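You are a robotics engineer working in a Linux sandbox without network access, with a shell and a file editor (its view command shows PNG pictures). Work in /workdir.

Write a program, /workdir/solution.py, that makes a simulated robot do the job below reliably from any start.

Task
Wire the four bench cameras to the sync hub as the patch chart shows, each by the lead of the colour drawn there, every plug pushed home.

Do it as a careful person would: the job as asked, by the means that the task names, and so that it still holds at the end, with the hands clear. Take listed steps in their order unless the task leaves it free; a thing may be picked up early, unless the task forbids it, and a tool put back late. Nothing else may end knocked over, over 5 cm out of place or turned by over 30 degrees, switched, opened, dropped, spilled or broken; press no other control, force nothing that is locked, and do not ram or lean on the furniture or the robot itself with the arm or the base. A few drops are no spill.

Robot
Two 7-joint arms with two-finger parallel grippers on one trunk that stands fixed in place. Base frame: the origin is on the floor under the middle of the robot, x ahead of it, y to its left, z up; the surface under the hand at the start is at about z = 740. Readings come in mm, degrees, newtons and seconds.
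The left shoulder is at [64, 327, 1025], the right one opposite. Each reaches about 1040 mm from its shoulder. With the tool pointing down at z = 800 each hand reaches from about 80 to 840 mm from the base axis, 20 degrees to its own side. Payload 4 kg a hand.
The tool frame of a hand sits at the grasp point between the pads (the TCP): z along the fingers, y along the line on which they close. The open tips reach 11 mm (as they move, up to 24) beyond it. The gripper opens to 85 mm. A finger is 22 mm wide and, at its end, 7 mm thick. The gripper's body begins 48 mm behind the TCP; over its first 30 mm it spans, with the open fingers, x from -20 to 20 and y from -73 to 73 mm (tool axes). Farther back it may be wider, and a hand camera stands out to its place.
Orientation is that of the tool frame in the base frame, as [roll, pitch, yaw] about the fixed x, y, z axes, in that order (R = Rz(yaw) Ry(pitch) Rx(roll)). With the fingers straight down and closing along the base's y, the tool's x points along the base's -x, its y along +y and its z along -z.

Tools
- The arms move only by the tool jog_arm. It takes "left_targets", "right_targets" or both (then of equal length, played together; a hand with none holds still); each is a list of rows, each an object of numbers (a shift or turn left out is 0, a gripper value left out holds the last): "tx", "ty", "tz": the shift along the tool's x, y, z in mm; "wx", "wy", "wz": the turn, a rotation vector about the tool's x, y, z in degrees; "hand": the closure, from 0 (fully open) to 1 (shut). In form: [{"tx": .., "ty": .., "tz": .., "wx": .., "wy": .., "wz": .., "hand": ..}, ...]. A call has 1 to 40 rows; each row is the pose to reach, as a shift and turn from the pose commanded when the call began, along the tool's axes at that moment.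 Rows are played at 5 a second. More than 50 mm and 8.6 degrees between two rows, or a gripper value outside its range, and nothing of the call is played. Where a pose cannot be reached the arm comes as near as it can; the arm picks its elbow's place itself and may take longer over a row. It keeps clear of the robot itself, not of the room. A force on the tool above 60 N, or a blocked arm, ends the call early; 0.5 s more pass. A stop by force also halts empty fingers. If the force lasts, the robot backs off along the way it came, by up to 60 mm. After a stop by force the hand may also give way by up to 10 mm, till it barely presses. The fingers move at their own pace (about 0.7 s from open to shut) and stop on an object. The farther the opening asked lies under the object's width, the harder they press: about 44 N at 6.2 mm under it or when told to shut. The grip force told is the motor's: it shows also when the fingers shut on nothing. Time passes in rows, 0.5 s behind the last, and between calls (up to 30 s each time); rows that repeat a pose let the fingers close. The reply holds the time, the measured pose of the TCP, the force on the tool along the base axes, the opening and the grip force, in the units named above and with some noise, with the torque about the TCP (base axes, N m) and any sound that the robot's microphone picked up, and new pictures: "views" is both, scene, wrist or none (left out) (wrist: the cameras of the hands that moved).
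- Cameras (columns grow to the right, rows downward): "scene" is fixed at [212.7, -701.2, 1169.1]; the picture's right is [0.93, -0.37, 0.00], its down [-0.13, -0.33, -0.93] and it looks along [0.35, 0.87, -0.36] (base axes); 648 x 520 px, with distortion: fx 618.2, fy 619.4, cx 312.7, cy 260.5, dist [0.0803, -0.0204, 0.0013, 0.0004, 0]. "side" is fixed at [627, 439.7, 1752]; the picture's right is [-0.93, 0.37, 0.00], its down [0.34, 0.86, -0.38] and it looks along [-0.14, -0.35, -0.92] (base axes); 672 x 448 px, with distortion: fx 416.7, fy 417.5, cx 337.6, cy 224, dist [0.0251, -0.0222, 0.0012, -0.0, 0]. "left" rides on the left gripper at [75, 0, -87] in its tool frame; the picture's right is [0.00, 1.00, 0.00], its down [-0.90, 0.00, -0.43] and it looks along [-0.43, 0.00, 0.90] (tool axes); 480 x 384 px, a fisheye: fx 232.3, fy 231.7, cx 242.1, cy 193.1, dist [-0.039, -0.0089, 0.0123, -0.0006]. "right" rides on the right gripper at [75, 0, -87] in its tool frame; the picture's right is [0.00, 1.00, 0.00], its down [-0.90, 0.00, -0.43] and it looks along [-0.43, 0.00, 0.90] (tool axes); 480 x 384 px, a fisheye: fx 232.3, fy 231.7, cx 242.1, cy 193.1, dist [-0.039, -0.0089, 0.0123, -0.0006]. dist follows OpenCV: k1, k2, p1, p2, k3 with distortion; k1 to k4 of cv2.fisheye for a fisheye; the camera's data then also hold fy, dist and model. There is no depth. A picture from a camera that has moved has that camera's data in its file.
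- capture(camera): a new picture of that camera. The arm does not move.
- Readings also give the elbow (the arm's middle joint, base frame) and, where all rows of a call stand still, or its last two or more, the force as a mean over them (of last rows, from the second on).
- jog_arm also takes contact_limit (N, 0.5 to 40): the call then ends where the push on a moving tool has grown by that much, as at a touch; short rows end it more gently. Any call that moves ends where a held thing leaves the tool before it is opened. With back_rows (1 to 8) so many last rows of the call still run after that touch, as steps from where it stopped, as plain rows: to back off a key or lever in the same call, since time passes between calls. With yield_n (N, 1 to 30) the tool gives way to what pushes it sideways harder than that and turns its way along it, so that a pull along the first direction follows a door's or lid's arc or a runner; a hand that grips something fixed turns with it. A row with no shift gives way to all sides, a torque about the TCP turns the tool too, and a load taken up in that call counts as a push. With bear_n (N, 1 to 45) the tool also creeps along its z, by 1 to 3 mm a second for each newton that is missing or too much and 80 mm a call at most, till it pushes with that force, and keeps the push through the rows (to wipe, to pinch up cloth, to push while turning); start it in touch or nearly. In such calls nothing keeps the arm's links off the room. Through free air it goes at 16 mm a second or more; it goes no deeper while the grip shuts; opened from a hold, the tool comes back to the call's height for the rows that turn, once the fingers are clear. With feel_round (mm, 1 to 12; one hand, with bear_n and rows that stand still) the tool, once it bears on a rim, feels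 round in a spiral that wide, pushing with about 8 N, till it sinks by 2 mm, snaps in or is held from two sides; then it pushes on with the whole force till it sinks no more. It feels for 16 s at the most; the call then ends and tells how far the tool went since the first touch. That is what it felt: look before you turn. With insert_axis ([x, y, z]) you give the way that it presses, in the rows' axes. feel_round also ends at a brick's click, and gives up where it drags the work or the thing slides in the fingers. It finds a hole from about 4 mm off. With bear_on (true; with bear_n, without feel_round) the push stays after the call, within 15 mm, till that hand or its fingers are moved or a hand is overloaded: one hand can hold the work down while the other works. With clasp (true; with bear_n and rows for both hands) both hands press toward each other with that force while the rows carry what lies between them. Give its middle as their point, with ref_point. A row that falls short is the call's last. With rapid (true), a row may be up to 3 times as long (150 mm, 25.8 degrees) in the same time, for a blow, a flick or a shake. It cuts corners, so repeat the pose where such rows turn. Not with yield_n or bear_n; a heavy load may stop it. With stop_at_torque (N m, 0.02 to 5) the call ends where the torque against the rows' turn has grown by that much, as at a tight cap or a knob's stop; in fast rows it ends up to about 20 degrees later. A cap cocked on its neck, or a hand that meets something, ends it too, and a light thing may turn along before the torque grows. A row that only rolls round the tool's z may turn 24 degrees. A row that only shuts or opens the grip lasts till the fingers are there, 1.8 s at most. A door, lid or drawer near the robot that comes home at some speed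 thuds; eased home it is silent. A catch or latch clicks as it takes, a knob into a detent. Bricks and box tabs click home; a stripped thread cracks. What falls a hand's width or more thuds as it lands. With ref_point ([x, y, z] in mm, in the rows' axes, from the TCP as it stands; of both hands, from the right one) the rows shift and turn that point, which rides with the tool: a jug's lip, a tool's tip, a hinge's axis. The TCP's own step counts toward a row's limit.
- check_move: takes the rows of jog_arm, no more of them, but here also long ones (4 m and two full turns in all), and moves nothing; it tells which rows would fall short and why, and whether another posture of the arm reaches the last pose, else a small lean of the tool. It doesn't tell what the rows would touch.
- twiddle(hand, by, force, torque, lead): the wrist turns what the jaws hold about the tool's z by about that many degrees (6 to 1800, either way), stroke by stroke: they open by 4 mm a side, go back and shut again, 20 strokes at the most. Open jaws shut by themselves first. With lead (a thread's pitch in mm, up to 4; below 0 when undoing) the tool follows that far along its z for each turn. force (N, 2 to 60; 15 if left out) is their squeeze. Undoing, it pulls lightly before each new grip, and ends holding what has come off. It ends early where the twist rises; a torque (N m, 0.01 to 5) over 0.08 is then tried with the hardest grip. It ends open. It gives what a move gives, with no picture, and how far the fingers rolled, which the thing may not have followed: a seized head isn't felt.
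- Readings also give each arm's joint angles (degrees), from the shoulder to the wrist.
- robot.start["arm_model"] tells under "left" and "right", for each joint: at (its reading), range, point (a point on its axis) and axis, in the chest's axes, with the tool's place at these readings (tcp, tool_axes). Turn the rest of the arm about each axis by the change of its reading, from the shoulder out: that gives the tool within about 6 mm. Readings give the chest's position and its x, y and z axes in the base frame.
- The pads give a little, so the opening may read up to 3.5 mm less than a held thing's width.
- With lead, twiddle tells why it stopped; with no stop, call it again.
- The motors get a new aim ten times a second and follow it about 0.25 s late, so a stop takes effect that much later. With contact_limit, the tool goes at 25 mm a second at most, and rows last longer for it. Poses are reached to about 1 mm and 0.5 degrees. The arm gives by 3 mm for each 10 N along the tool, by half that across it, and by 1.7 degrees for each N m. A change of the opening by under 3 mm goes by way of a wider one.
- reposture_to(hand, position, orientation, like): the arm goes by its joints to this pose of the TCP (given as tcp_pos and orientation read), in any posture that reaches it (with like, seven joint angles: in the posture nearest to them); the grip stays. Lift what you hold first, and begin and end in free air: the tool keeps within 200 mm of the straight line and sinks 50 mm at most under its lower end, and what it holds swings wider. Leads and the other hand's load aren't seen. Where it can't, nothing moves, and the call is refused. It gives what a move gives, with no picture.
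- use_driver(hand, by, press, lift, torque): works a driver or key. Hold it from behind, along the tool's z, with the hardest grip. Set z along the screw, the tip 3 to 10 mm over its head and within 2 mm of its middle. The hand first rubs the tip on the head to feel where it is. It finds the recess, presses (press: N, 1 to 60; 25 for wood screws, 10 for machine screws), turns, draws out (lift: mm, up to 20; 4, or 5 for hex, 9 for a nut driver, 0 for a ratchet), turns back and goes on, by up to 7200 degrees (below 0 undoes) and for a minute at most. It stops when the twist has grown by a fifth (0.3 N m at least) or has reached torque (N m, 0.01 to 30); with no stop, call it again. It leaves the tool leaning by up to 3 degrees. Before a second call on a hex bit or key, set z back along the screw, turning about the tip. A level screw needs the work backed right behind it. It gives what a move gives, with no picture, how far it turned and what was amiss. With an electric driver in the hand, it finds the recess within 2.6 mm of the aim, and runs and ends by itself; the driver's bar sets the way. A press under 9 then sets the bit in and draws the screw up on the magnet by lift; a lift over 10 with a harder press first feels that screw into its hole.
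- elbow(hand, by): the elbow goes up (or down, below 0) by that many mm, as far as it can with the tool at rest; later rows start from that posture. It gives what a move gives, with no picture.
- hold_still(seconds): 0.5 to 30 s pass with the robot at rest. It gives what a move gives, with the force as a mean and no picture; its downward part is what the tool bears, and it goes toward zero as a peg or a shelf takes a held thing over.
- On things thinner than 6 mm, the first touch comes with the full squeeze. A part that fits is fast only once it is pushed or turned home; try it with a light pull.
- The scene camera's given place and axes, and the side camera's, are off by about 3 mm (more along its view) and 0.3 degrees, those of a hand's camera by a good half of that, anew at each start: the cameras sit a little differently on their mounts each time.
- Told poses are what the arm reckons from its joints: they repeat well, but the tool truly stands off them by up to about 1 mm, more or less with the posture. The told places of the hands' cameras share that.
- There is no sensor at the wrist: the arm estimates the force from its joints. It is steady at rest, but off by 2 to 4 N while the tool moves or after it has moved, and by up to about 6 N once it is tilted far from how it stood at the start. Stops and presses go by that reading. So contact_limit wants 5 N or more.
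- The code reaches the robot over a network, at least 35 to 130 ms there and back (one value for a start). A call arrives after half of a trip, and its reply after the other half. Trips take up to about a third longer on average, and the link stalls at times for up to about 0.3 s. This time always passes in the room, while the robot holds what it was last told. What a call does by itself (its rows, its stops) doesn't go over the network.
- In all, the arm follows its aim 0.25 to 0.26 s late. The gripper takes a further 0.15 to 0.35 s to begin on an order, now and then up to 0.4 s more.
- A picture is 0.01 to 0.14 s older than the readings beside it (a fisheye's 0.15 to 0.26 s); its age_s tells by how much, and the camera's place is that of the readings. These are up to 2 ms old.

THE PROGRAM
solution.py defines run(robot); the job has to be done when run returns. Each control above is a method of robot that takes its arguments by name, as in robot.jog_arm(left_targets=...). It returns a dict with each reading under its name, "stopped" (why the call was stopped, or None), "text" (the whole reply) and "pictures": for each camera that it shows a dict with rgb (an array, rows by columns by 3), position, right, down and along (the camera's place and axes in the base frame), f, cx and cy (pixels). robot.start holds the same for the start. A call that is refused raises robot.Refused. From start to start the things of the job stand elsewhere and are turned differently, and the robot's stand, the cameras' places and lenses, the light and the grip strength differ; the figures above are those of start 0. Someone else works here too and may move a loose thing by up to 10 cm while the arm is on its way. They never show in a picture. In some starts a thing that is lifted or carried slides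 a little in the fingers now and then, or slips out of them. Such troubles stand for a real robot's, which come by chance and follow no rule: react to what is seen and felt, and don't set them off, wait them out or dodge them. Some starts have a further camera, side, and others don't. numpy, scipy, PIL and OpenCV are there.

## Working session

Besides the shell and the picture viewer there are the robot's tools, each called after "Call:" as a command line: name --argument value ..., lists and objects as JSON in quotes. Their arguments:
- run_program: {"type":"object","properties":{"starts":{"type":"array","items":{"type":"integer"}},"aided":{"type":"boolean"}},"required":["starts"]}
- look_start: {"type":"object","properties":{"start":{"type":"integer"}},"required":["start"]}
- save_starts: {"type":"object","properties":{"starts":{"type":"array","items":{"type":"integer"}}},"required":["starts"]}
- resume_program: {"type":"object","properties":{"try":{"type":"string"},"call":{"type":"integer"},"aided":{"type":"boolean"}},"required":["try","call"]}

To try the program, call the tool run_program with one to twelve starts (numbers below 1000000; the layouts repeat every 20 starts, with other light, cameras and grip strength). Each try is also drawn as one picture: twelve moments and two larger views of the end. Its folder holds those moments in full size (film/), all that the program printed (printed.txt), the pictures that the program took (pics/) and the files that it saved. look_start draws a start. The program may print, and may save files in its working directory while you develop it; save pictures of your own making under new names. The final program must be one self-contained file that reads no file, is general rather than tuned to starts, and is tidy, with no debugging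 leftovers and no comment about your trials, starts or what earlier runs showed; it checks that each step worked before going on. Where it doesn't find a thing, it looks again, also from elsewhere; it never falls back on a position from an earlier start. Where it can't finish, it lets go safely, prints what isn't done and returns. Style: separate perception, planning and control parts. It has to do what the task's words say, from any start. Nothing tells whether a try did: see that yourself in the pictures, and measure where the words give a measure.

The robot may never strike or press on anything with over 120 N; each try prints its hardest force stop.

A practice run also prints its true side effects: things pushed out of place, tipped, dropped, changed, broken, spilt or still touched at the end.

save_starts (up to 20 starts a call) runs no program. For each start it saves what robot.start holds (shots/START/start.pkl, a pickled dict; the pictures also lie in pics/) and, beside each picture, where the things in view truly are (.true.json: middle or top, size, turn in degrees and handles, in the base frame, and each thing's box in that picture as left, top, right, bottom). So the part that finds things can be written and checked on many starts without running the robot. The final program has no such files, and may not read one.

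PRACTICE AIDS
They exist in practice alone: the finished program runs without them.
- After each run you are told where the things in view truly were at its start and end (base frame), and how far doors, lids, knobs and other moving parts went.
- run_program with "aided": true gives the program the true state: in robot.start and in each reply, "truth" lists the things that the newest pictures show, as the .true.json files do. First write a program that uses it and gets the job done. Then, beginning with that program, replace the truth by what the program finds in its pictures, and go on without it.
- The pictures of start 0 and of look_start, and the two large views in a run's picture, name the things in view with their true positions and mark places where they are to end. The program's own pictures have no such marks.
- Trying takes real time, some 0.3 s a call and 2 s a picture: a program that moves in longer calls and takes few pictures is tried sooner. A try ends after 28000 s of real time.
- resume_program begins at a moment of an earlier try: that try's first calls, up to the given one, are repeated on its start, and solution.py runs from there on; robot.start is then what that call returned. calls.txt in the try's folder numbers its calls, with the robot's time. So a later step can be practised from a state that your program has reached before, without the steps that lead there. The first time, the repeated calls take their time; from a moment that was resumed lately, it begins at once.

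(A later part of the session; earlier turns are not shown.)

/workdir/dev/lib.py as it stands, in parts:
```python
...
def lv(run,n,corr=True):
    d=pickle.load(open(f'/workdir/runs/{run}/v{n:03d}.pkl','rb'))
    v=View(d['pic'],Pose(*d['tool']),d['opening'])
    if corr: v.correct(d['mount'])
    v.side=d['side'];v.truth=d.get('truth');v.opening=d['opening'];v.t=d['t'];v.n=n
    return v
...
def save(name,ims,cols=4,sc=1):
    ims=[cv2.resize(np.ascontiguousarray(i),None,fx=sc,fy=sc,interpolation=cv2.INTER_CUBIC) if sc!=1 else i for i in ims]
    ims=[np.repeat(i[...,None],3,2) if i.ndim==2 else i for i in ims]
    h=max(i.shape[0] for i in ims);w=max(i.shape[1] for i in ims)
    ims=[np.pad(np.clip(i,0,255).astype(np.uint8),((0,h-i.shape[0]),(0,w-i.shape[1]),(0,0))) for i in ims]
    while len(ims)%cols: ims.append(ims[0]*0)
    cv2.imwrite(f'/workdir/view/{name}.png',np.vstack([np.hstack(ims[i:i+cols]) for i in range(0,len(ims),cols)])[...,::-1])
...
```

```bash
cd /workdir; head -c 3500 runs/028_start186/printed.txt; echo ------; head -c 3000 runs/028_start186/log.txt; cat dev/mkresume.py; cat dev/dbg_save.py; cat dev/sc.py
```

```text
Setback: the fingers shut at 19.2 mm, not on the red plug's sides.
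Setback: the fingers shut at 13.3 mm, not on the red plug's sides.
Setback: the fingers shut at 13.3 mm, not on the red plug's sides.
Setback: the fingers shut at 13.3 mm, not on the red plug's sides.
Setback: the fingers shut at 13.3 mm, not on the red plug's sides.
Setback: the fingers shut at 13.3 mm, not on the red plug's sides.
Setback: the fingers shut at 13.3 mm, not on the red plug's sides.
Setback: the fingers shut at 13.3 mm, not on the red plug's sides.
Setback: the fingers shut at 13.3 mm, not on the red plug's sides.
Setback: the fingers shut at 13.3 mm, not on the red plug's sides.
Setback: the fingers shut at 13.3 mm, not on the red plug's sides.
Setback: the fingers shut at 13.3 mm, not on the red plug's sides.
Setback: the red cable isn't where it was.
Setback: the fingers shut at 12.8 mm, not on the red plug's sides.
Setback: the fingers shut at 13.3 mm, not on the red plug's sides.
Setback: something is in the way of the right hand's fingers.
Setback: the fingers shut at 13.3 mm, not on the red plug's sides.
Setback: the fingers shut at 13.3 mm, not on the red plug's sides.
Setback: the fingers shut at 13.3 mm, not on the red plug's sides.
Setback: the fingers shut at 13.3 mm, not on the red plug's sides.
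Setback: something is in the way of the right hand's fingers.
Setback: the fingers shut at 13.3 mm, not on the red plug's sides.
Setback: the fingers shut at 13.3 mm, not on the red plug's sides.
Setback: the fingers shut at 13.3 mm, not on the red plug's sides.
Setback: the fingers shut at 13.3 mm, not on the red plug's sides.
Setback: the fingers shut at 12.8 mm, not on the red cable.
Setback: the fingers shut at 13.3 mm, not on the red plug's sides.
Setback: the fingers shut at 13.3 mm, not on the red plug's sides.
Setback: the fingers shut at 12.8 mm, not on the red plug's sides.
Setback: the fingers shut at 12.8 mm, not on the red plug's sides.
Setback: the fingers shut at 13.3 mm, not on the red plug's sides.
Setback: the fingers shut at 13.3 mm, not on the red plug's sides.
Setback: the fingers shut at 12.8 mm, not on the red plug's sides.
Setback: the fingers shut at 13.3 mm, not on the red plug's sides.
Setback: the blue plug slipped out of the fingers.
Setback: the blue plug slipped out of the fingers.
Giving up: too many moves have failed.
Not done: the yellow lead to camera A, the red lead to port 5, the green lead to port 2, the green lead to camera C, the blue lead to camera D.
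------
   #1 r 1.8 6 [ 457.4 -170.6 1038.5] 0.1 F [-3.5  1.3 -1.1] w 85.2 E [85, -344, 1445] j [-14, 4, -48, 112, 27, 44, 130]
   look 1 right
   #3 l 3.5 6 [ 456.6  169.7 1037.9] -0.2 F [-0.3  1.4 -0.3] w 85.2 E [82, 338, 1445] j [-4, 4, -38, 112, 26, 44, 131]
   look 2 left
   #5 l 7.9 6 [ 436.7  279.5 1025. ] 0.0 F [-0.5 -0.8 -1. ] w 85.2 E [154, 374, 1433] j [-22, 15, -36, 97, 9, 72, 163]
   #6 r 9.7 6 [ 435.8 -319.8 1024.4] -0.0 F [-1.5 -0.4 -0.6] w 85.2 E [151, -412, 1428] j [-38, 18, -52, 97, 14, 72, 164]
   #7 l 11.5 6 [472.5 208.4 915.5] 0.4 F [-1.3  0.3 -1. ] w 85.2 E [180, 330, 1428] j [3, 17, -23, 120, 30, 30, 132]
   look 3 left
   #9 l 13.3 6 [ 436.   278.7 1024.8] -0.2 F [-0.3  0.7 -0.4] w 85.2 E [151, 378, 1433] j [-24, 15, -40, 97, 10, 71, 162]
   #10 r 15.1 6 [ 472.7 -251.3  915.5] 0.2 F [-1.   0.2  0.3] w 85.2 E [176, -367, 1428] j [-15, 17, -36, 122, 34, 29, 134]
   look 4 right
   #12 r 18.4 9 [ 544.6 -141.4 1129.5] 4.6 F [-0.1  1.9 -0.4] w 85.2 E [69, -336, 1445] j [4, 2, -34, 118, 77, 28, 87]
   look 5 right
   #14 r 23.6 12 [ 491.6 -331.7  821.7] 0.2 F [-1.3  0.7 -1.3] w 85.2 E [263, -421, 1382] j [-23, 32, -30, 122, 50, 21, 133]
   look 6 right
   #16 r 25.4 6 [ 492.2 -209.9  822.6] -0.3 F [-1.7  0.3 -0.1] w 85.2 E [286, -338, 1380] j [-1, 33, -27, 118, 50, 25, 114]
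   look 7 right
   #18 r 27.3 7 [491.5 -36.4 822.5] 0.2 F [-1.9 -0.6 -0.6] w 85.2 E [315, -235, 1346] j [22, 41, -28, 102, 47, 39, 101]
   look 8 right
   #20 r 29.1 6 [499.5 -42.4 855.7] -25.0 F [-1.2  0.2 -1.9] w 85.2 E [322, -240, 1342] j [20, 42, -28, 89, 32, 54, 94]
   look 9 right
   #22 r 32.6 11 [ 436.2 -321.2 1024.1] -0.2 F [ 0.   1.3 -0.6] w 85.2 E [146, -402, 1431] j [-36, 16, -47, 98, 12, 71, 166]
   #23 l 34.8 8 [490.5 287.9 821.7] -0.1 F [-2.4 -1.  -0.2] w 85.2 E [267, 364, 1389] j [-8, 30, -19, 122, 39, 19, 136]
   look 10 left
   #25 l 36.4 5 [492.3 168.5 822.2] -0.1 F [-0.3  0.5 -1.5] w 85.2 E [278, 282, 1382] j [14, 32, -15, 116, 37, 24, 122]
   look 11 left
   #27 l 38.4 7 [492.5  -6.3 822.3] 0.1 F [-1.2  0.8 -0.3] w 85.2 E [292, 182, 1343] j [34, 41, -16, 96, 35, 38, 109]
   look 12 left
   #29 l 40.2 6 [500.1   0.5 855.9] 24.9 F [-1.2 -0.6  0.4] w 85.2 E [301, 187, 1339] j [32, 42, -16, 84, 22, 54, 99]
   look 13 left
SURVEY {'A': ('yellow', 3), 'B': ('red', 5), 'C': ('green', 2), 'D': ('blue', 4)} [560.  -19.8 783. ] -0.1
   #31 l 43.8 11 [ 434.   280.4 1026.5] 0.2 F [-1.5  1.8 -1.1] w 85.2 E [145, 357, 1436] j [-14, 13, -26, 98, 6, 71, 166]
   look 14 left
   look 15 right
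   #34 r 47.7 10 [383.4 -49.3 895.2] 0.2 F [ 0.   0.5 -0.8] w 85.2 E [278, -286, 1382] j [13, 32, -41, 102, 25, 56, 116]
   look 16 right
UPPER 16 yellow blue ['b']
   #36 r 49.9 6 [ 384.9 -179.7  896.2] -0.3 F [-0.4  0.2 -1.5] w 85.2 E [230, -363, 1409] j [-8, 25, -44, 115, 23, 49, 131]
   look 17 right
UPPER 17 red blue ['b', 'r']
SCENE y:-67,129,23|-33,52,26 r:-119,-230,-23|-142,-326,-29 g:-117,363,8|-107,283,6 b:-145,-2,29|-118,-77,27 cover []
PAIRS yb0b rb2r
PLAN rLr>(-2import sys,pickle,base64
run=sys.argv[1]; s=int(run.split('start')[1])%20
st=pickle.load(open(f'/workdir/shots/{s}/start.pkl','rb'))
cal=pickle.load(open(f'/workdir/runs/{run}/cal.pkl','rb'))
blob=base64.b64encode(pickle.dumps((cal,{k:st[k] for k in ('arm_model','chest position','chest axes')}))).decode()
open('/tmp/resume_part.py','w').write(f'''
import base64 as _b64
_cal,_st=_pk.loads(_b64.b64decode("{blob}"))
def _sr3(self):
    for k,h in self.station.hands.items():
        h.calibration.mount=_cal[k][0]; h.calibration.fixtures={{n:Pose(*p) for n,p in _cal[k][1].items()}}
    self.station.hub=self.station.hands['left'].calibration.fixtures['hub']
    _pk.dump(_cal,open('cal.pkl','wb'))
    return {{'A':('yellow',3),'B':('red',5),'C':('green',2),'D':('blue',4)}}
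Survey.run=_sr3
_run3=run
def run(robot):
    for k,v in _st.items(): robot.start.setdefault(k,v)
    _run3(robot)
''')


import pickle as _pk, builtins as _bi, traceback as _tb
_n=[0]
LOG=open('log.txt','w',buffering=1)
np.set_printoptions(precision=1,suppress=True,linewidth=200)
def log(*a): _bi.print(*a,file=LOG)
def print(*a): _bi.print(*a); log('PRINT',*a)
_look=Arm.look
def _look2(self):
    v=_look(self); _n[0]+=1; v.n=_n[0]
    _pk.dump(dict(pic=dict(self.reply['pictures'][self.side]),tool=(self.pose.p,self.pose.R),opening=self.opening,mount=self.calibration.mount,side=self.side,truth=self.reply.get('truth'),t=self.reply['t']),open(f'v{_n[0]:03d}.pkl','wb'))
    log('   look',_n[0],self.side)
    return v
Arm.look=_look2
_call=Arm._call; _c=[0]
def _call2(self,control,**o):
    ok=_call(self,control,**o); _c[0]+=1
    extra=[l[:110] for l in self.reply['text'].split('\n') if l.strip() and not l.startswith(('stops so far','t:','left_','right_','chest','right joints','left joints'))]
    P=self.pose
    if control!='capture':
        log('  ',f'#{_c[0]}',self.side[0],self.reply['t'],len(o.get(self.side+'_targets',[])),P.p,round(P.yaw,1),'F',self.force,'w',self.opening,'E',self.elbow.round().astype(int).tolist(),'j',self.joints.round().astype(int).tolist(),*[k for k in o if 'targets' not in k],*extra)
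    elif any('heard' in l for l in extra): log('   ',*[l for l in extra if 'heard' in l])
    return ok
Arm._call=_call2
def _mv(m): return f"{m.colour[0]}{'LR'[m.end]}{m.side[0]}{'' if m.grip==Grip(15,0) else (m.grip.tilt,m.grip.askew)}>{m.socket or m.spot}".replace(' ','')
_se=Planner._search
def _se2(self,*a):
    self.best=_se(self,*a); return self.best
Planner._search=_se2
_plan=Planner.plan
def _plan2(self,leads,courses,cover,pairs):
    log('SCENE',' '.join(f"{l.colour[0]}:"+'|'.join('*' if s else ','.join(map(str,p)) for p,s in zip(l.places,l.seated)) for l in leads),'cover',[f"{leads[i].colour[0]}{'LR'[e]}<{leads[j].colour[0]}{cover[i,e,j]:.1f}" for i,e,j in np.argwhere(cover>0)])
    log('PAIRS',*[f"{leads[i].colour[0]}{leads[k].colour[0]}{p.crossings}{'' if p.upper is None else '*' if p.upper==2 else leads[(i,k)[p.upper]].colour[0]}" for (i,k),p in pairs.items() if p.crossings or p.upper is not None])
    r=_plan(self,leads,courses,cover,pairs); log('PLAN',*map(_mv,r),round(self.best.cost,1)); log('  mem',__import__('resource').getrusage(0).ru_maxrss//1024,round(__import__('time').process_time())); return r
Planner.plan=_plan2
_tp=TugPlanner.plan
def _tp2(self,colour,*a):
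    r=_tp(self,colour,*a); log('TUG',colour,r and (r.side,self.bench.place(r.start),self.bench.place(r.path[-1]))); return r
TugPlanner.plan=_tp2
_ul=upper_leads
def upper_leads(v,c,b):
    r=_ul(v,c,b); log('UPPER',v.n,*c,[c[k][0] for k in r]); return r
_la=leads_across
def leads_across(v,c,p,h):
    r=_la(v,c,p,h)
    if len(r): log('   across',c,h,len(r),r.min(),r.max())
    return r
_adv=plug_advance
def plug_advance(v,c,p):
    r=_adv(v,c,p); log('   advance',c,r if r is None else round(r,1)); return r
_dep=Hand._depth
def _dep2(self,s):
    log('   depth',s.local((self.pose@self.held).p)); return _dep(self,s)
Hand._depth=_dep2
_sr=Survey.run
def _sr2(self):
    r=_sr(self); log('SURVEY',r,self.station.hub.p,round(self.station.hub.yaw,1))
    _pk.dump({s:(h.calibration.mount,{k:(p.p,p.R) for k,p in h.calibration.fixtures.items()}) for s,h in self.station.hands.items()},open('cal.pkl','wb'))
    return r
Survey.run=_sr2
_run=run
def run(robot):
    try: _run(robot)
    except Exception: log(_tb.format_exc()); raise
Job.MOST_MOVES=45
from lib import *
run=sys.argv[1]; cal=pickle.load(open(f'../runs/{run}/cal.pkl','rb')); hub=cal['left'][1]['hub'][0]
a,b=(int(sys.argv[2]),int(sys.argv[3])) if len(sys.argv)>2 else (0,99)
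L=open(f'/workdir/runs/{run}/log.txt').read().split('\n');looks=[];S=[]
for l in L:
    if l.startswith('   look'): looks.append(int(l.split()[1]))
    if l.startswith('TUG') and not looks and S: S[-1][1]='TUG '+l.split()[1]
    elif l.startswith(('PLAN','TUG')): S.append([list(looks),' '.join(l.split()[(l[0]=='P'):2])]);looks=[]
    if l.startswith('PRINT Setback') and S: S[-1][1]+=' !'
S.append([looks,'end'])
ims=[]
for k,(ns,txt) in list(enumerate(S))[a:b]:
    V=[lv(run,n) for n in ns[-10:]]; V=[v for v in V if v.pose.p[2]>1100 and v.pose.R[2,2]<-.85][-2:]
    if not V: continue
    im=mosaic(V,hub,2.1);cv2.putText(im,f'{k} v{V[0].n} {txt}',(3,188),0,.5,(200,0,200),2);ims.append(im)
save('a',ims,4)
```

```bash
cd /workdir; grep -nE "^(SCENE|PLAN|PRINT|TUG)|look" runs/028_start186/log.txt | sed -n 18,95p | cut -c1-190; cat dev/lib.py | head -60
```

```text
41:SCENE y:-67,129,23|-33,52,26 r:-119,-230,-23|-142,-326,-29 g:-117,363,8|-107,283,6 b:-145,-2,29|-118,-77,27 cover []
43:PLAN rLr>(-230,-64,45) bLl(5,0)>(-190,320,45) bRl>(-70,224,15) yRl>3 rRr>(-70,-128,30) rLl>B bRl>(-70,-64,-45) bLl>4 bRr>D gRl>(-150,0,-45) gLl>2 gRr>C rRl>5 yLl>A 38.6
46:   look 18 right
50:   look 19 right
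58:   look 20 left
59:   look 21 right
61:   look 22 right
63:SCENE y:-67,129,23|-32,56,20 r:-226,-68,46|-142,-326,-32 g:-116,363,7|-107,283,6 b:-144,2,28|-117,-77,27 cover []
65:PLAN bLl>(-70,224,45) bRl(5,0)>(-190,192,-30) rRr>(-70,-128,30) rLl>B rRl>5 bRl(5,0)>(-110,-96,-45) bLl>4 bRr>D yRl>3 gRl>(-110,32,-45) gLl>(-70,256,15) gRl>(-70,-128,-45) gLl>2 gRr>C yLl
69:   look 23 left
74:   look 24 left
82:   look 25 left
83:   look 26 right
85:   look 27 right
87:SCENE y:-68,129,23|-32,56,20 r:-229,-25,53|-142,-325,-31 g:-117,363,8|-107,283,7 b:-80,198,47|-109,-87,-20 cover ['rL<y0.1']
89:PLAN bRl>(-150,160,-15) rLl>(-150,32,45) rRr>5 bRl>(-150,-96,-45) bLl>4 bRr>D rLl>B yRl>3 gRl>(-110,32,-45) gLl>(-70,256,15) gRl>(-70,-128,-45) gLl>2 gRr>C yLl>A 32.8
93:   look 28 left
97:   look 29 left
105:   look 30 left
106:   look 31 right
108:   look 32 right
112:   look 33 left
115:   look 34 left
117:SCENE y:-67,129,23|-33,53,27 r:-229,-25,57|-142,-325,-30 g:-117,363,8|-107,283,6 b:-82,178,-4|-142,165,16 cover ['rL<y0.3']
119:PLAN yRl>3 rLl>(-110,64,45) rRr>5 bRl>(-70,-128,-45) bLl>4 bRr>D rLl>B gRl>(-110,32,-45) gLl>(-70,256,15) gRl>(-70,-128,-45) gLl>2 gRr>C yLl>A 29.0
122:   look 35 left
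126:   look 36 left
130:   look 37 left
140:   look 38 left
143:   look 39 left
144:   look 40 right
146:   look 41 left
148:SCENE y:-67,128,17|* r:-268,-23,66|-142,-325,-30 g:-117,363,8|-108,283,6 b:-82,178,-4|-142,166,17 cover []
150:PLAN rLl>(-110,64,45) rRr>5 bRl>(-70,-128,-45) bLl>4 bRr>D rLl>B gLl(-5,0)>(-230,320,30) gRl>(-230,-64,-45) gLl>2 gRr>C yLl>A 26.4
153:   look 42 left
157:PRINT Setback: the fingers shut at 19.2 mm, not on the red plug's sides.
161:   look 43 left
162:   look 44 right
164:   look 45 left
166:SCENE y:-66,129,18|* r:-270,-25,65|-142,-325,-30 g:-116,363,7|-107,283,6 b:-82,178,-4|-142,165,16 cover []
168:PLAN rLr>(-110,64,45) rRr>5 bRl>(-70,-128,-45) bLl>4 bRr>D rLl(5,0)>B gLl(-5,0)>(-230,320,30) gRl>(-230,-64,-45) gLl>2 gRr>C yLl>A 26.6
172:   look 46 right
176:PRINT Setback: the fingers shut at 13.3 mm, not on the red plug's sides.
180:   look 47 left
181:   look 48 right
183:   look 49 left
185:SCENE y:-67,128,18|* r:-271,-28,63|-142,-324,-29 g:-117,363,8|-107,283,6 b:-82,178,-4|-142,165,17 cover []
187:PLAN rLl(5,0)>(-110,64,45) rRr>5 bRl>(-70,-128,-45) bLl>4 bRr>D rLl(5,0)>B gLl(-5,0)>(-230,320,30) gRl>(-230,-64,-45) gLl>2 gRr>C yLl>A 26.7
189:TUG red None
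191:   look 50 left
195:PRINT Setback: the fingers shut at 13.3 mm, not on the red plug's sides.
199:   look 51 left
200:   look 52 right
202:   look 53 left
204:SCENE y:-66,128,17|* r:-272,-26,67|-142,-324,-28 g:-116,363,8|-107,283,6 b:-81,178,-4|-142,165,17 cover []
206:PLAN rLr(5,0)>(-110,64,45) rRr>5 bRl>(-70,-128,-45) bLl>4 bRr>D rLl>B gLl(-5,0)>(-230,320,30) gRl>(-230,-64,-45) gLl>2 gRr>C yLl>A 27.0
208:TUG red None
211:   look 54 right
215:PRINT Setback: the fingers shut at 13.3 mm, not on the red plug's sides.
219:   look 55 left
220:   look 56 right
222:   look 57 left
224:SCENE y:-66,128,18|* r:-271,-34,61|-141,-324,-28 g:-116,362,7|-107,282,6 b:-82,177,-4|-142,165,16 cover []
226:PLAN rLl(-5,0)>(-110,64,45) rRr>5 bRl>(-70,-128,-45) bLl>4 bRr>D rLl>B gLl(-5,0)>(-230,320,30) gRl>(-230,-64,-45) gLl>2 gRr>C yLl>A 27.1
228:TUG red None
230:   look 58 left
235:PRINT Setback: the fingers shut at 13.3 mm, not on the red plug's sides.
239:   look 59 left
240:   look 60 right
242:   look 61 left
244:SCENE y:-66,129,18|* r:-272,-34,62|-141,-324,-28 g:-116,363,7|-107,283,6 b:-81,178,-4|-142,165,16 cover []
246:PLAN rLr(-5,0)>(-110,64,45) rRr>5 bRl>(-70,-128,-45) bLl>4 bRr>D rLl>B gLl(-5,0)>(-230,320,30) gRl>(-230,-64,-45) gLl>2 gRr>C yLl>A 27.1
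248:TUG red None
251:   look 62 right
255:PRINT Setback: the fingers shut at 13.3 mm, not on the red plug's sides.
259:   look 63 left
260:   look 64 right
262:   look 65 left
import sys,glob,pickle,time,json,os
src=''.join(open(f).read() for f in sorted(glob.glob('/workdir/parts/*.py')))
open('/tmp/sol_mod.py','w').write(src)
sys.path.insert(0,'/tmp')
from sol_mod import *
np.set_printoptions(precision=2,suppress=True,linewidth=170)
def lv(run,n,corr=True):
    d=pickle.load(open(f'/workdir/runs/{run}/v{n:03d}.pkl','rb'))
    v=View(d['pic'],Pose(*d['tool']),d['opening'])
    if corr: v.correct(d['mount'])
    v.side=d['side'];v.truth=d.get('truth');v.opening=d['opening'];v.t=d['t'];v.n=n
    return v
def allv(run): return [lv(run,int(os.path.basename(f)[1:4])) for f in sorted(glob.glob(f'/workdir/runs/{run}/v[0-9]*.pkl'))]
def save(name,ims,cols=4,sc=1):
    ims=[cv2.resize(np.ascontiguousarray(i),None,fx=sc,fy=sc,interpolation=cv2.INTER_CUBIC) if sc!=1 else i for i in ims]
    ims=[np.repeat(i[...,None],3,2) if i.ndim==2 else i for i in ims]
    h=max(i.shape[0] for i in ims);w=max(i.shape[1] for i in ims)
    ims=[np.pad(np.clip(i,0,255).astype(np.uint8),((0,h-i.shape[0]),(0,w-i.shape[1]),(0,0))) for i in ims]
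    while len(ims)%cols: ims.append(ims[0]*0)
    cv2.imwrite(f'/workdir/view/{name}.png',np.vstack([np.hstack(ims[i:i+cols]) for i in range(0,len(ims),cols)])[...,::-1])
def plug_truth(things):
    out=[]
    for t in things:
        if t['name'].endswith('plug'):
            P=Pose.level(t['centre'],t['yaw']+90); out.append((t['name'].split()[0],P.shifted(x=12.5),t['tilt']))
    return out
def start_truth(s):
    seen={}
    for f in glob.glob(f'/workdir/shots/{s%20}/pics/*.true.json'):
        for t in json.load(open(f))['things']: seen[(t['name'],tuple(t['centre']))]=t
    return plug_truth(seen.values())
def rough7(s): return {k:Pose(*p) for k,p in pickle.load(open('/workdir/dev/rough7.pkl','rb'))[s].items()}
def crop(v,P,img=None,r=22,sc=8,draw=()):
    c=v.project(P).round().astype(int); o=c-r
    im=np.pad(v.rgb if img is None else np.repeat(np.clip(img,0,255)[...,None],3,2).astype(np.uint8),((r,r),(r,r),(0,0)))[c[1]:c[1]+2*r,c[0]:c[0]+2*r]
    im=cv2.resize(im,None,fx=sc,fy=sc,interpolation=cv2.INTER_CUBIC)
    for pose,col in draw:
        for piece in PLUG_PIECES:
            q=((v.project(pose.world(piece))-o+.5)*sc-.5).astype(np.int32)
            cv2.polylines(im,[cv2.convexHull(q)],True,col,1)
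    return im[::-1,::-1]
def mosaic(views,hub,res=1.25,z=3):
    xs=np.arange(30,-380,-res);ys=np.arange(500,-500,-res)
    X,Y=np.meshgrid(xs,ys,indexing='ij');P=np.stack([X+hub[0],Y+hub[1],0*X+740+z],-1)
    tot=0;w=1e-9
    for v in views:
        rgb=v.rgb.astype(np.float32);rgb=rgb/np.median(rgb[v.clear>0],0)*170
        im,seen=v.sample(rgb,P);k=seen*(300/np.linalg.norm(P-v.pose.p,axis=-1))**40*1e9
        tot=tot+im*k[...,None];w=w+k
    return np.ascontiguousarray(np.clip(tot/w[...,None],0,255).astype(np.uint8))
def scenes(run):
    L=open(f'/workdir/runs/{run}/log.txt').read().split('\n');out=[];looks=[]
    for l in L:
        if l.startswith('   look'): looks.append(int(l.split()[1]))
        if l.startswith('SCENE'): out.append(looks[-2:])
    return out
```

```bash
cd /workdir/dev; cat > /tmp/a.py <<'E'
from lib import *
run='028_start186'
ims=[lv(run,n).rgb[::-1,::-1] for n in (28,42,46,50,54,58)]
ims=[i[60:330,90:400] for i in ims]
save('a',ims,3,2)
E
PYTHONPATH=. python3 /tmp/a.py; sed -n 150,200p ../runs/028_start186/log.txt | cut -c1-170; sed -n 1,5p ../runs/028_start186/calls.txt; sed -n 98,125p ../runs/028_start186/calls.txt | cut -c1-100
```

```text
PLAN rLl>(-110,64,45) rRr>5 bRl>(-70,-128,-45) bLl>4 bRr>D rLl>B gLl(-5,0)>(-230,320,30) gRl>(-230,-64,-45) gLl>2 gRr>C yLl>A 26.4
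  mem 383 102
   #114 l 230.7 11 [284.4 -61.2 843. ] 66.1 F [-0.7  0.3 -1.1] w 25.2 E [191, 94, 1348] j [62, 40, -8, 92, 18, 61, 34]
   look 42 left
   #116 l 231.9 2 [281.4 -56.4 790.9] 64.3 F [ 0.   1.  -1.2] w 25.2 E [199, 72, 1326] j [63, 44, -8, 95, 21, 53, 32]
   #117 l 233.3 3 [279.8 -57.1 769.3] 64.4 F [-1.7 -0.6 -1.2] w 25.2 E [202, 60, 1315] j [63, 46, -8, 96, 21, 50, 31] contact_limit
   #118 l 234.9 3 [279.7 -57.1 769.1] 64.4 F [-0.9 -0.1 -1.7] w 19.2 E [202, 60, 1315] j [63, 46, -8, 96, 21, 50, 31]
PRINT Setback: the fingers shut at 19.2 mm, not on the red plug's sides.
   #119 l 236.4 3 [279.7 -57.1 769.1] 64.4 F [-0.7 -0.2 -1.6] w 23.1 E [202, 60, 1315] j [63, 46, -8, 96, 21, 50, 31]
   #120 l 238.3 7 [267.2 -84.2 839.7] 64.4 F [-2.8  0.1 -1.3] w 23.1 E [185, 81, 1340] j [64, 42, -10, 89, 19, 62, 33]
   #121 l 241.7 14 [ 433.4  282.1 1024.9] 0.0 F [-0.8  0.4 -0.9] w 23.1 E [172, 436, 1416] j [-40, 22, -65, 97, 21, 74, 151]
   look 43 left
   look 44 right
   #124 l 244.8 6 [385.9 212.8 896.1] 0.1 F [-1.   0.8 -2.5] w 23.1 E [235, 409, 1399] j [-22, 28, -57, 116, 30, 51, 128]
   look 45 left
UPPER 45 green blue []
SCENE y:-66,129,18|* r:-270,-25,65|-142,-325,-30 g:-116,363,7|-107,283,6 b:-82,178,-4|-142,165,16 cover []
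PAIRS
PLAN rLr>(-110,64,45) rRr>5 bRl>(-70,-128,-45) bLl>4 bRr>D rLl(5,0)>B gLl(-5,0)>(-230,320,30) gRl>(-230,-64,-45) gLl>2 gRr>C yLl>A 26.6
  mem 383 109
   #126 l 252.4 6 [ 436.   280.3 1025.2] 0.1 F [-0.3  1.2 -0.8] w 23.1 E [175, 436, 1415] j [-39, 23, -65, 96, 21, 75, 150]
   #127 r 255.2 11 [281.4 -62.3 844.4] 64.9 F [0.3 0.2 0.2] w 25.2 E [265, -327, 1393] j [3, 30, -56, 134, 61, 24, 137]
   look 46 right
   #129 r 256.7 2 [280.4 -57.5 791.1] 64.3 F [-0.7  0.1 -0.6] w 25.2 E [271, -249, 1380] j [22, 33, -33, 137, 93, 13, 104]
   #130 r 258.1 3 [279.7 -57.4 769.2] 64.3 F [-0.4  0.7 -1.9] w 25.2 E [309, -246, 1353] j [20, 39, -37, 138, 109, 19, 90] contact_limit
   #131 r 260.2 3 [279.8 -57.2 769.4] 64.3 F [-1.4  1.9 -1. ] w 13.3 E [309, -244, 1353] j [20, 39, -37, 138, 109, 19, 89]
PRINT Setback: the fingers shut at 13.3 mm, not on the red plug's sides.
   #132 r 261.7 3 [279.8 -57.2 769.4] 64.3 F [-1.3  1.6 -1.2] w 19.2 E [309, -244, 1353] j [20, 39, -37, 138, 109, 19, 89]
   #133 r 263.7 7 [267.2 -83.8 839.4] 64.3 F [-0.4  0.4 -1.4] w 18.9 E [236, -319, 1407] j [6, 25, -50, 139, 62, 18, 135]
   #134 r 266.5 11 [ 434.2 -320.  1026. ] -0.3 F [-1.2 -0.8 -1.1] w 18.9 E [165, -467, 1409] j [-49, 25, -72, 97, 25, 76, 152]
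   look 47 left
   look 48 right
   #137 l 269.5 6 [385.  214.  896.4] -0.3 F [-1.9  0.3 -0.6] w 23.1 E [234, 412, 1399] j [-23, 28, -57, 117, 30, 51, 129]
   look 49 left
UPPER 49 green blue []
SCENE y:-67,128,18|* r:-271,-28,63|-142,-324,-29 g:-117,363,8|-107,283,6 b:-82,178,-4|-142,165,17 cover []
PAIRS
PLAN rLl(5,0)>(-110,64,45) rRr>5 bRl>(-70,-128,-45) bLl>4 bRr>D rLl(5,0)>B gLl(-5,0)>(-230,320,30) gRl>(-230,-64,-45) gLl>2 gRr>C yLl>A 26.7
  mem 383 117
TUG red None
   #139 l 279.4 10 [280.3 -63.  842. ] 63.0 F [-0.9  1.3 -1.3] w 25.2 E [165, 113, 1370] j [65, 35, 3, 99, 4, 49, 51]
   look 50 left
   #141 l 280.6 2 [280.  -56.6 789.9] 64.0 F [-1.9  0.2 -1.2] w 25.2 E [182, 89, 1347] j [64, 40, 2, 102, 4, 41, 51]
   #142 l 282.0 3 [279.4 -57.1 768.1] 64.5 F [-1.2  0.3  0. ] w 25.2 E [186, 77, 1336] j [65, 42, 2, 104, 4, 37, 50] contact_limit
   #143 l 284.1 3 [279.4 -57.1 768.1] 64.5 F [-1.7  0.6 -0.1] w 13.3 E [186, 77, 1336] j [65, 42, 2, 104, 4, 37, 50]
PRINT Setback: the fingers shut at 13.3 mm, not on the red plug's sides.
   #144 l 285.6 3 [279.4 -57.2 768.1] 64.5 F [-1.2  0.5 -0.2] w 19.2 E [186, 77, 1336] j [65, 42, 2, 104, 4, 37, 50]
   #145 l 287.6 7 [266.3 -84.  838.2] 64.5 F [-1.8  0.2  0.1] w 18.9 E [159, 100, 1363] j [68, 36, 3, 97, 2, 50, 49]
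   #146 l 290.9 14 [ 435.3  280.8 1026.6] -0.2 F [-1.2 -0.6 -2.2] w 18.9 E [147, 357, 1436] j [-13, 13, -26, 97, 6, 71, 167]
   look 51 left
   look 52 right
1 1.8 s jog_arm
2 1.8 s capture
3 3.5 s jog_arm
4 3.6 s capture
5 7.9 s jog_arm
98 199.8 s capture
99 201.2 s jog_arm
100 203.3 s jog_arm
101 203.4 s capture
102 204.3 s jog_arm
103 205.3 s jog_arm
104 207.0 s jog_arm
105 209.7 s jog_arm
106 211.2 s jog_arm
107 213.2 s jog_arm
108 213.2 s capture
109 216.0 s jog_arm
110 216.0 s capture
111 216.1 s capture
112 219.1 s jog_arm
113 219.1 s capture
114 230.7 s jog_arm
115 230.8 s capture
116 231.9 s jog_arm
117 233.3 s jog_arm
118 234.9 s jog_arm
119 236.4 s jog_arm
120 238.3 s jog_arm
121 241.7 s jog_arm
122 241.8 s capture
123 241.8 s capture
124 244.8 s jog_arm
125 244.8 s captureTraceback (most recent call last):
  File "/tmp/a.py", line 1, in <module>
    from lib import *
  File "/workdir/dev/lib.py", line 5, in <module>
    from sol_mod import *
  File "/tmp/sol_mod.py", line 14, in <module>
    import cv2
ModuleNotFoundError: No module named 'cv2'
```

View /workdir/view/a.png

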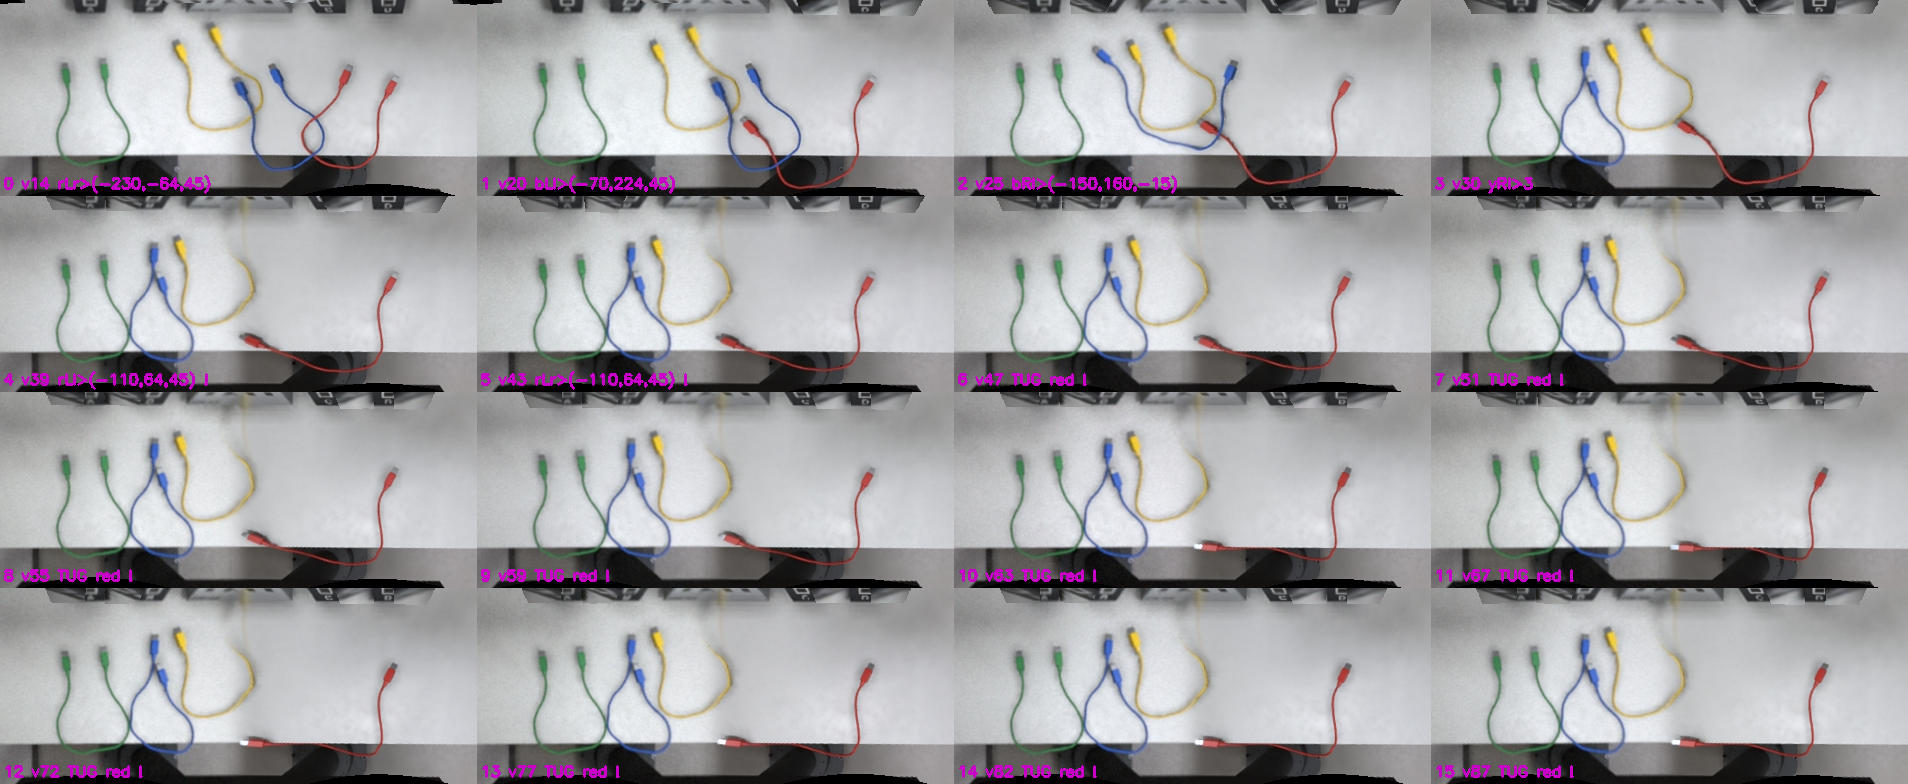

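```bash
cd /workdir/dev; echo $PYTHONPATH; cp /tmp/a.py t47.py; python3 t47.py
```

```text
(no output)
```

View /workdir/view/a.png

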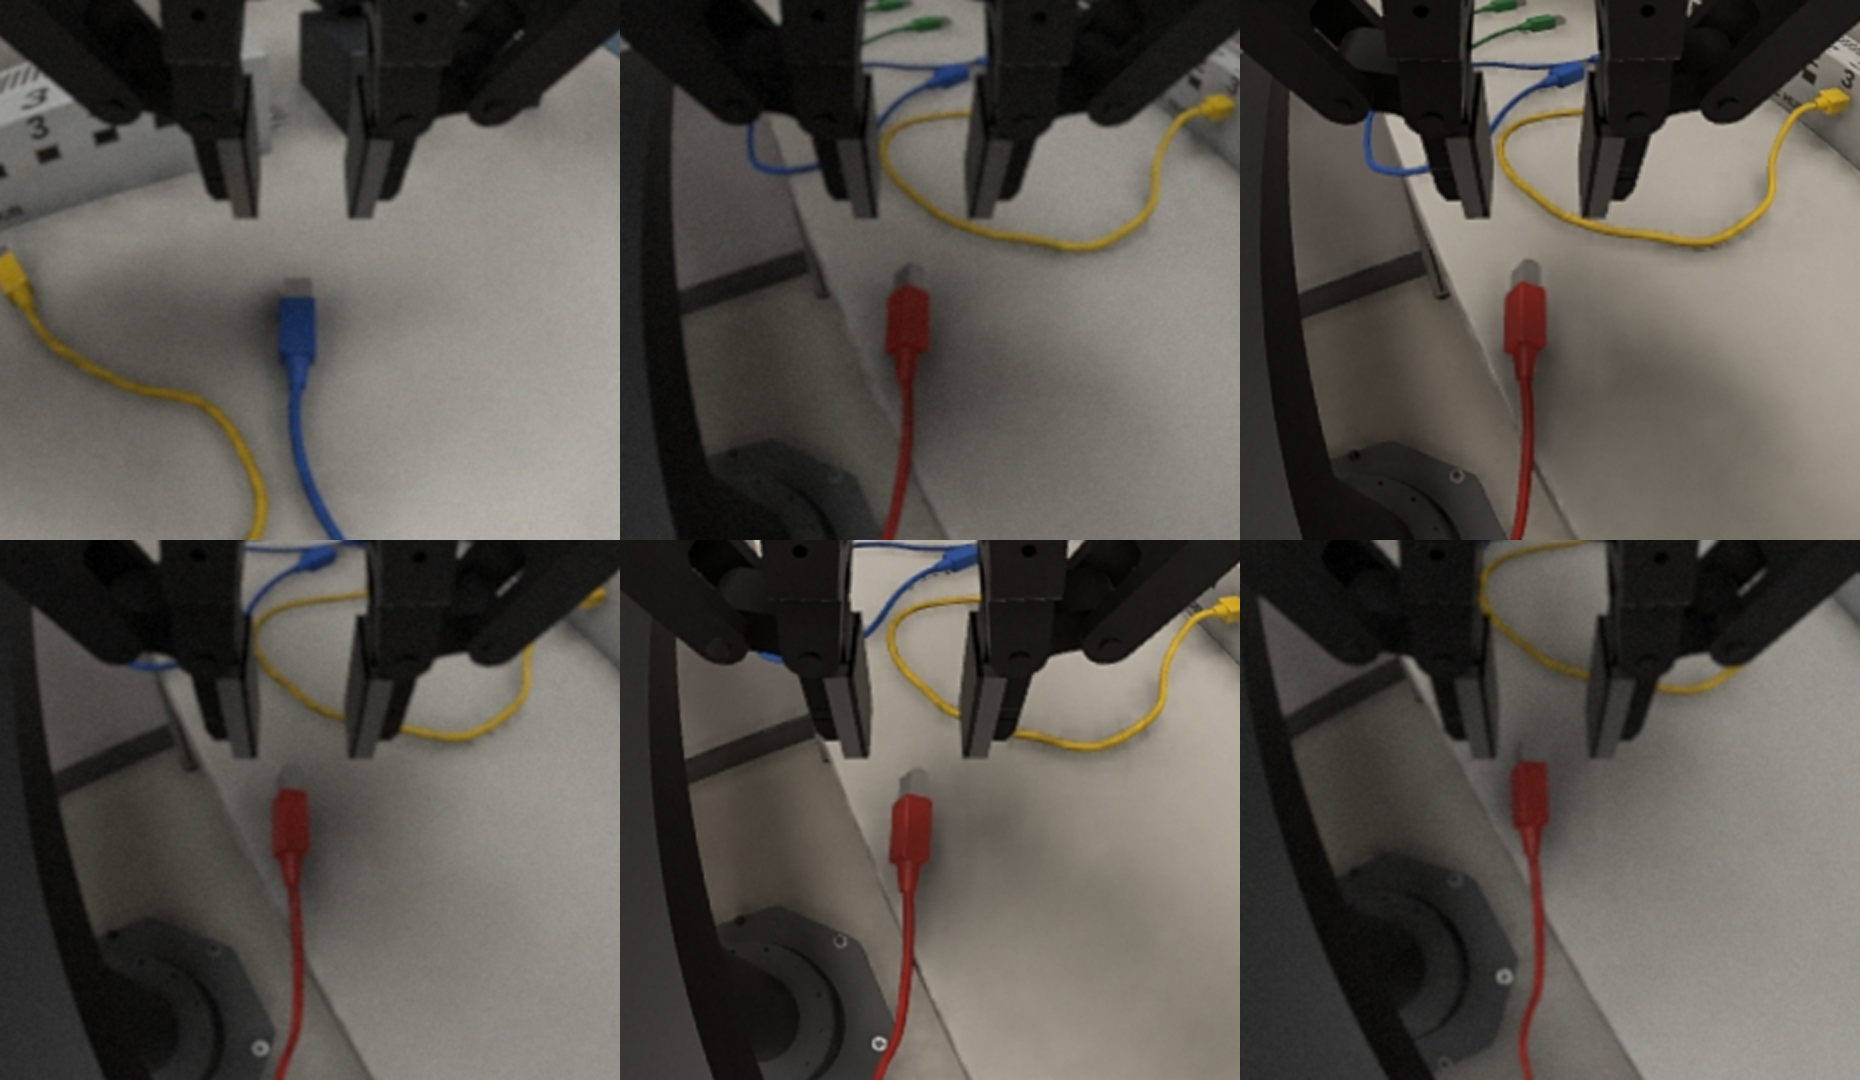

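```bash
cd /workdir/dev; cat t36.py; cat ed.py; cat ../dev/stat.sh; cat sum.sh
```

```text
from fake import *
from t34 import steps
from multiprocessing import Pool
def scene(run,k):
    job=fake_job(run); s=steps(run)[k]
    V=[lv(run,n) for n in s['looks'][-12:]]; job.views=[v for v in V if v.pose.p[2]>1100 and v.pose.R[2,2]<-.85][-2:]
    job.finds={c:job._find(c) for c in job.sockets}
    leads=[job._lead(c) for c in job.sockets]; courses=np.array([spread_over(job.finds[c].cells,COURSE_POINTS) for c in job.sockets])
    up={}
    for l in open(f'../runs/{run}/log.txt'):
        if l.startswith('SCENE'): break
        if l.startswith('UPPER'): w=l.split(); up[w[2][0]+w[3][0]]=re.findall(r"'(.)'",l)
    pairs={}
    for i,j in itertools.combinations(range(4),2):
        key=leads[i].colour[0]+leads[j].colour[0]; places=leads[i].places+leads[j].places; ys=tuple(p[1] for p in places)
        pairs[i,j]=Pair.seen(ys,(False,)*4,[key.index(c) for c in up[key]]) if key in up else Pair.seen(ys,(False,)*4,[places.index(min(places))//2])._replace(upper=None)
    return [(p.p,p.R) for p in [job.station.hub]],[(l.colour,l.sockets,l.places,l.seated) for l in leads],courses,job._cover(leads),{k:(p.ys,p.seated,p.tangle,p.upper) for k,p in pairs.items()}
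RUNS={}
for r in sorted(glob.glob('../runs/01[469]_start*')+['../runs/020_start110','../runs/020_start111']): RUNS[int(r.split('start')[1])%20]=os.path.basename(r)
def one(s):
    run=RUNS[s]; f=f'/tmp/scene_{run}.pkl'
    if not os.path.exists(f): pickle.dump(scene(run,0),open(f,'wb'))
    _,leads,courses,cover,pairs=pickle.load(open(f,'rb'))
    for k,v in os.environ.items():
        if k.startswith('P_'): setattr(Planner,k[2:],eval(v))
    P=fake_job(run).planner; t=time.time(); mv=P.plan([Lead(*l) for l in leads],courses,cover,{k:Pair(*p) for k,p in pairs.items()})
    return s,time.time()-t,P.best.cost,' '.join(f"{m.colour[0]}{'LR'[m.end]}>{m.socket or m.spot[:2]}".replace(' ','') for m in mv),sum(bool(m.socket) for m in mv)
if __name__=='__main__':
    with Pool(2) as p: R=p.map(one,[int(a) for a in sys.argv[1:]] or sorted(RUNS),1)
    if os.environ.get('V'):
        for r in R: print(r[0],f'{r[2]:.1f}',r[3])
    print(' '.join(f'{r[0]}:{r[2]:.1f}'+'!'*(r[4]<8) for r in R),'| mean',np.mean([r[2] for r in R]).round(2),'time',np.mean([r[1] for r in R]).round(1))
import os
def sub(p,*pairs):
    p=os.path.join('/workdir',p); s=open(p).read()
    for a,b in pairs:
        assert s.count(a)==1,(p,a,s.count(a))
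        s=s.replace(a,b)
    open(p,'w').write(s)
def between(p,a,b,new):
    p=os.path.join('/workdir',p); s=open(p).read()
    assert s.count(a)==1,(p,a,s.count(a))
    i=s.index(a); j=s.index(b,i) if b else len(s)
    open(p,'w').write(s[:i]+new+s[j:])
#!/bin/bash
# per-run: layout, run, steps, tugs, pops, setbacks
cd /workdir; for r in "$@"; do for d in runs/${r}_start*; do s=${d##*start}; [ -f $d/log.txt ] || continue; printf "%02d %s:%s/%st/%sp/%ss%s\n" $((s%20)) $s $(grep -c '^PLAN' $d/log.txt) $(grep -c '^TUG' $d/log.txt) $(grep -c 'pop' $d/log.txt) $(grep -c 'PRINT Setback' $d/log.txt) $(grep -q 'All four' $d/log.txt || echo FAIL); done; done | sort -s -k1,1 | awk '{if($1!=p)printf "\n%s ",$1; p=$1; printf " %s",$2} END{print ""}' | sed 's,/0[tps],,g'
#!/bin/bash
# compact step list: scene -> first move, setbacks
awk '/^SCENE/{s=$0; sub(/^SCENE /,"",s); gsub(/cover |\x27/,"",s); gsub(/\*\|\*/,"**",s)} /^PAIRS/{p=$0; sub(/^PAIRS/,"",p)} /^PLAN/{print n++, s p, "=>", $2} /^TUG/{print "    ",$0} /^PRINT/{sub(/^PRINT (Setback: )?/,""); print "     !",$0} /pop/{print "     pop"} /thud/{print "     thud"}' /workdir/runs/$1/log.txt | cut -c1-190
```

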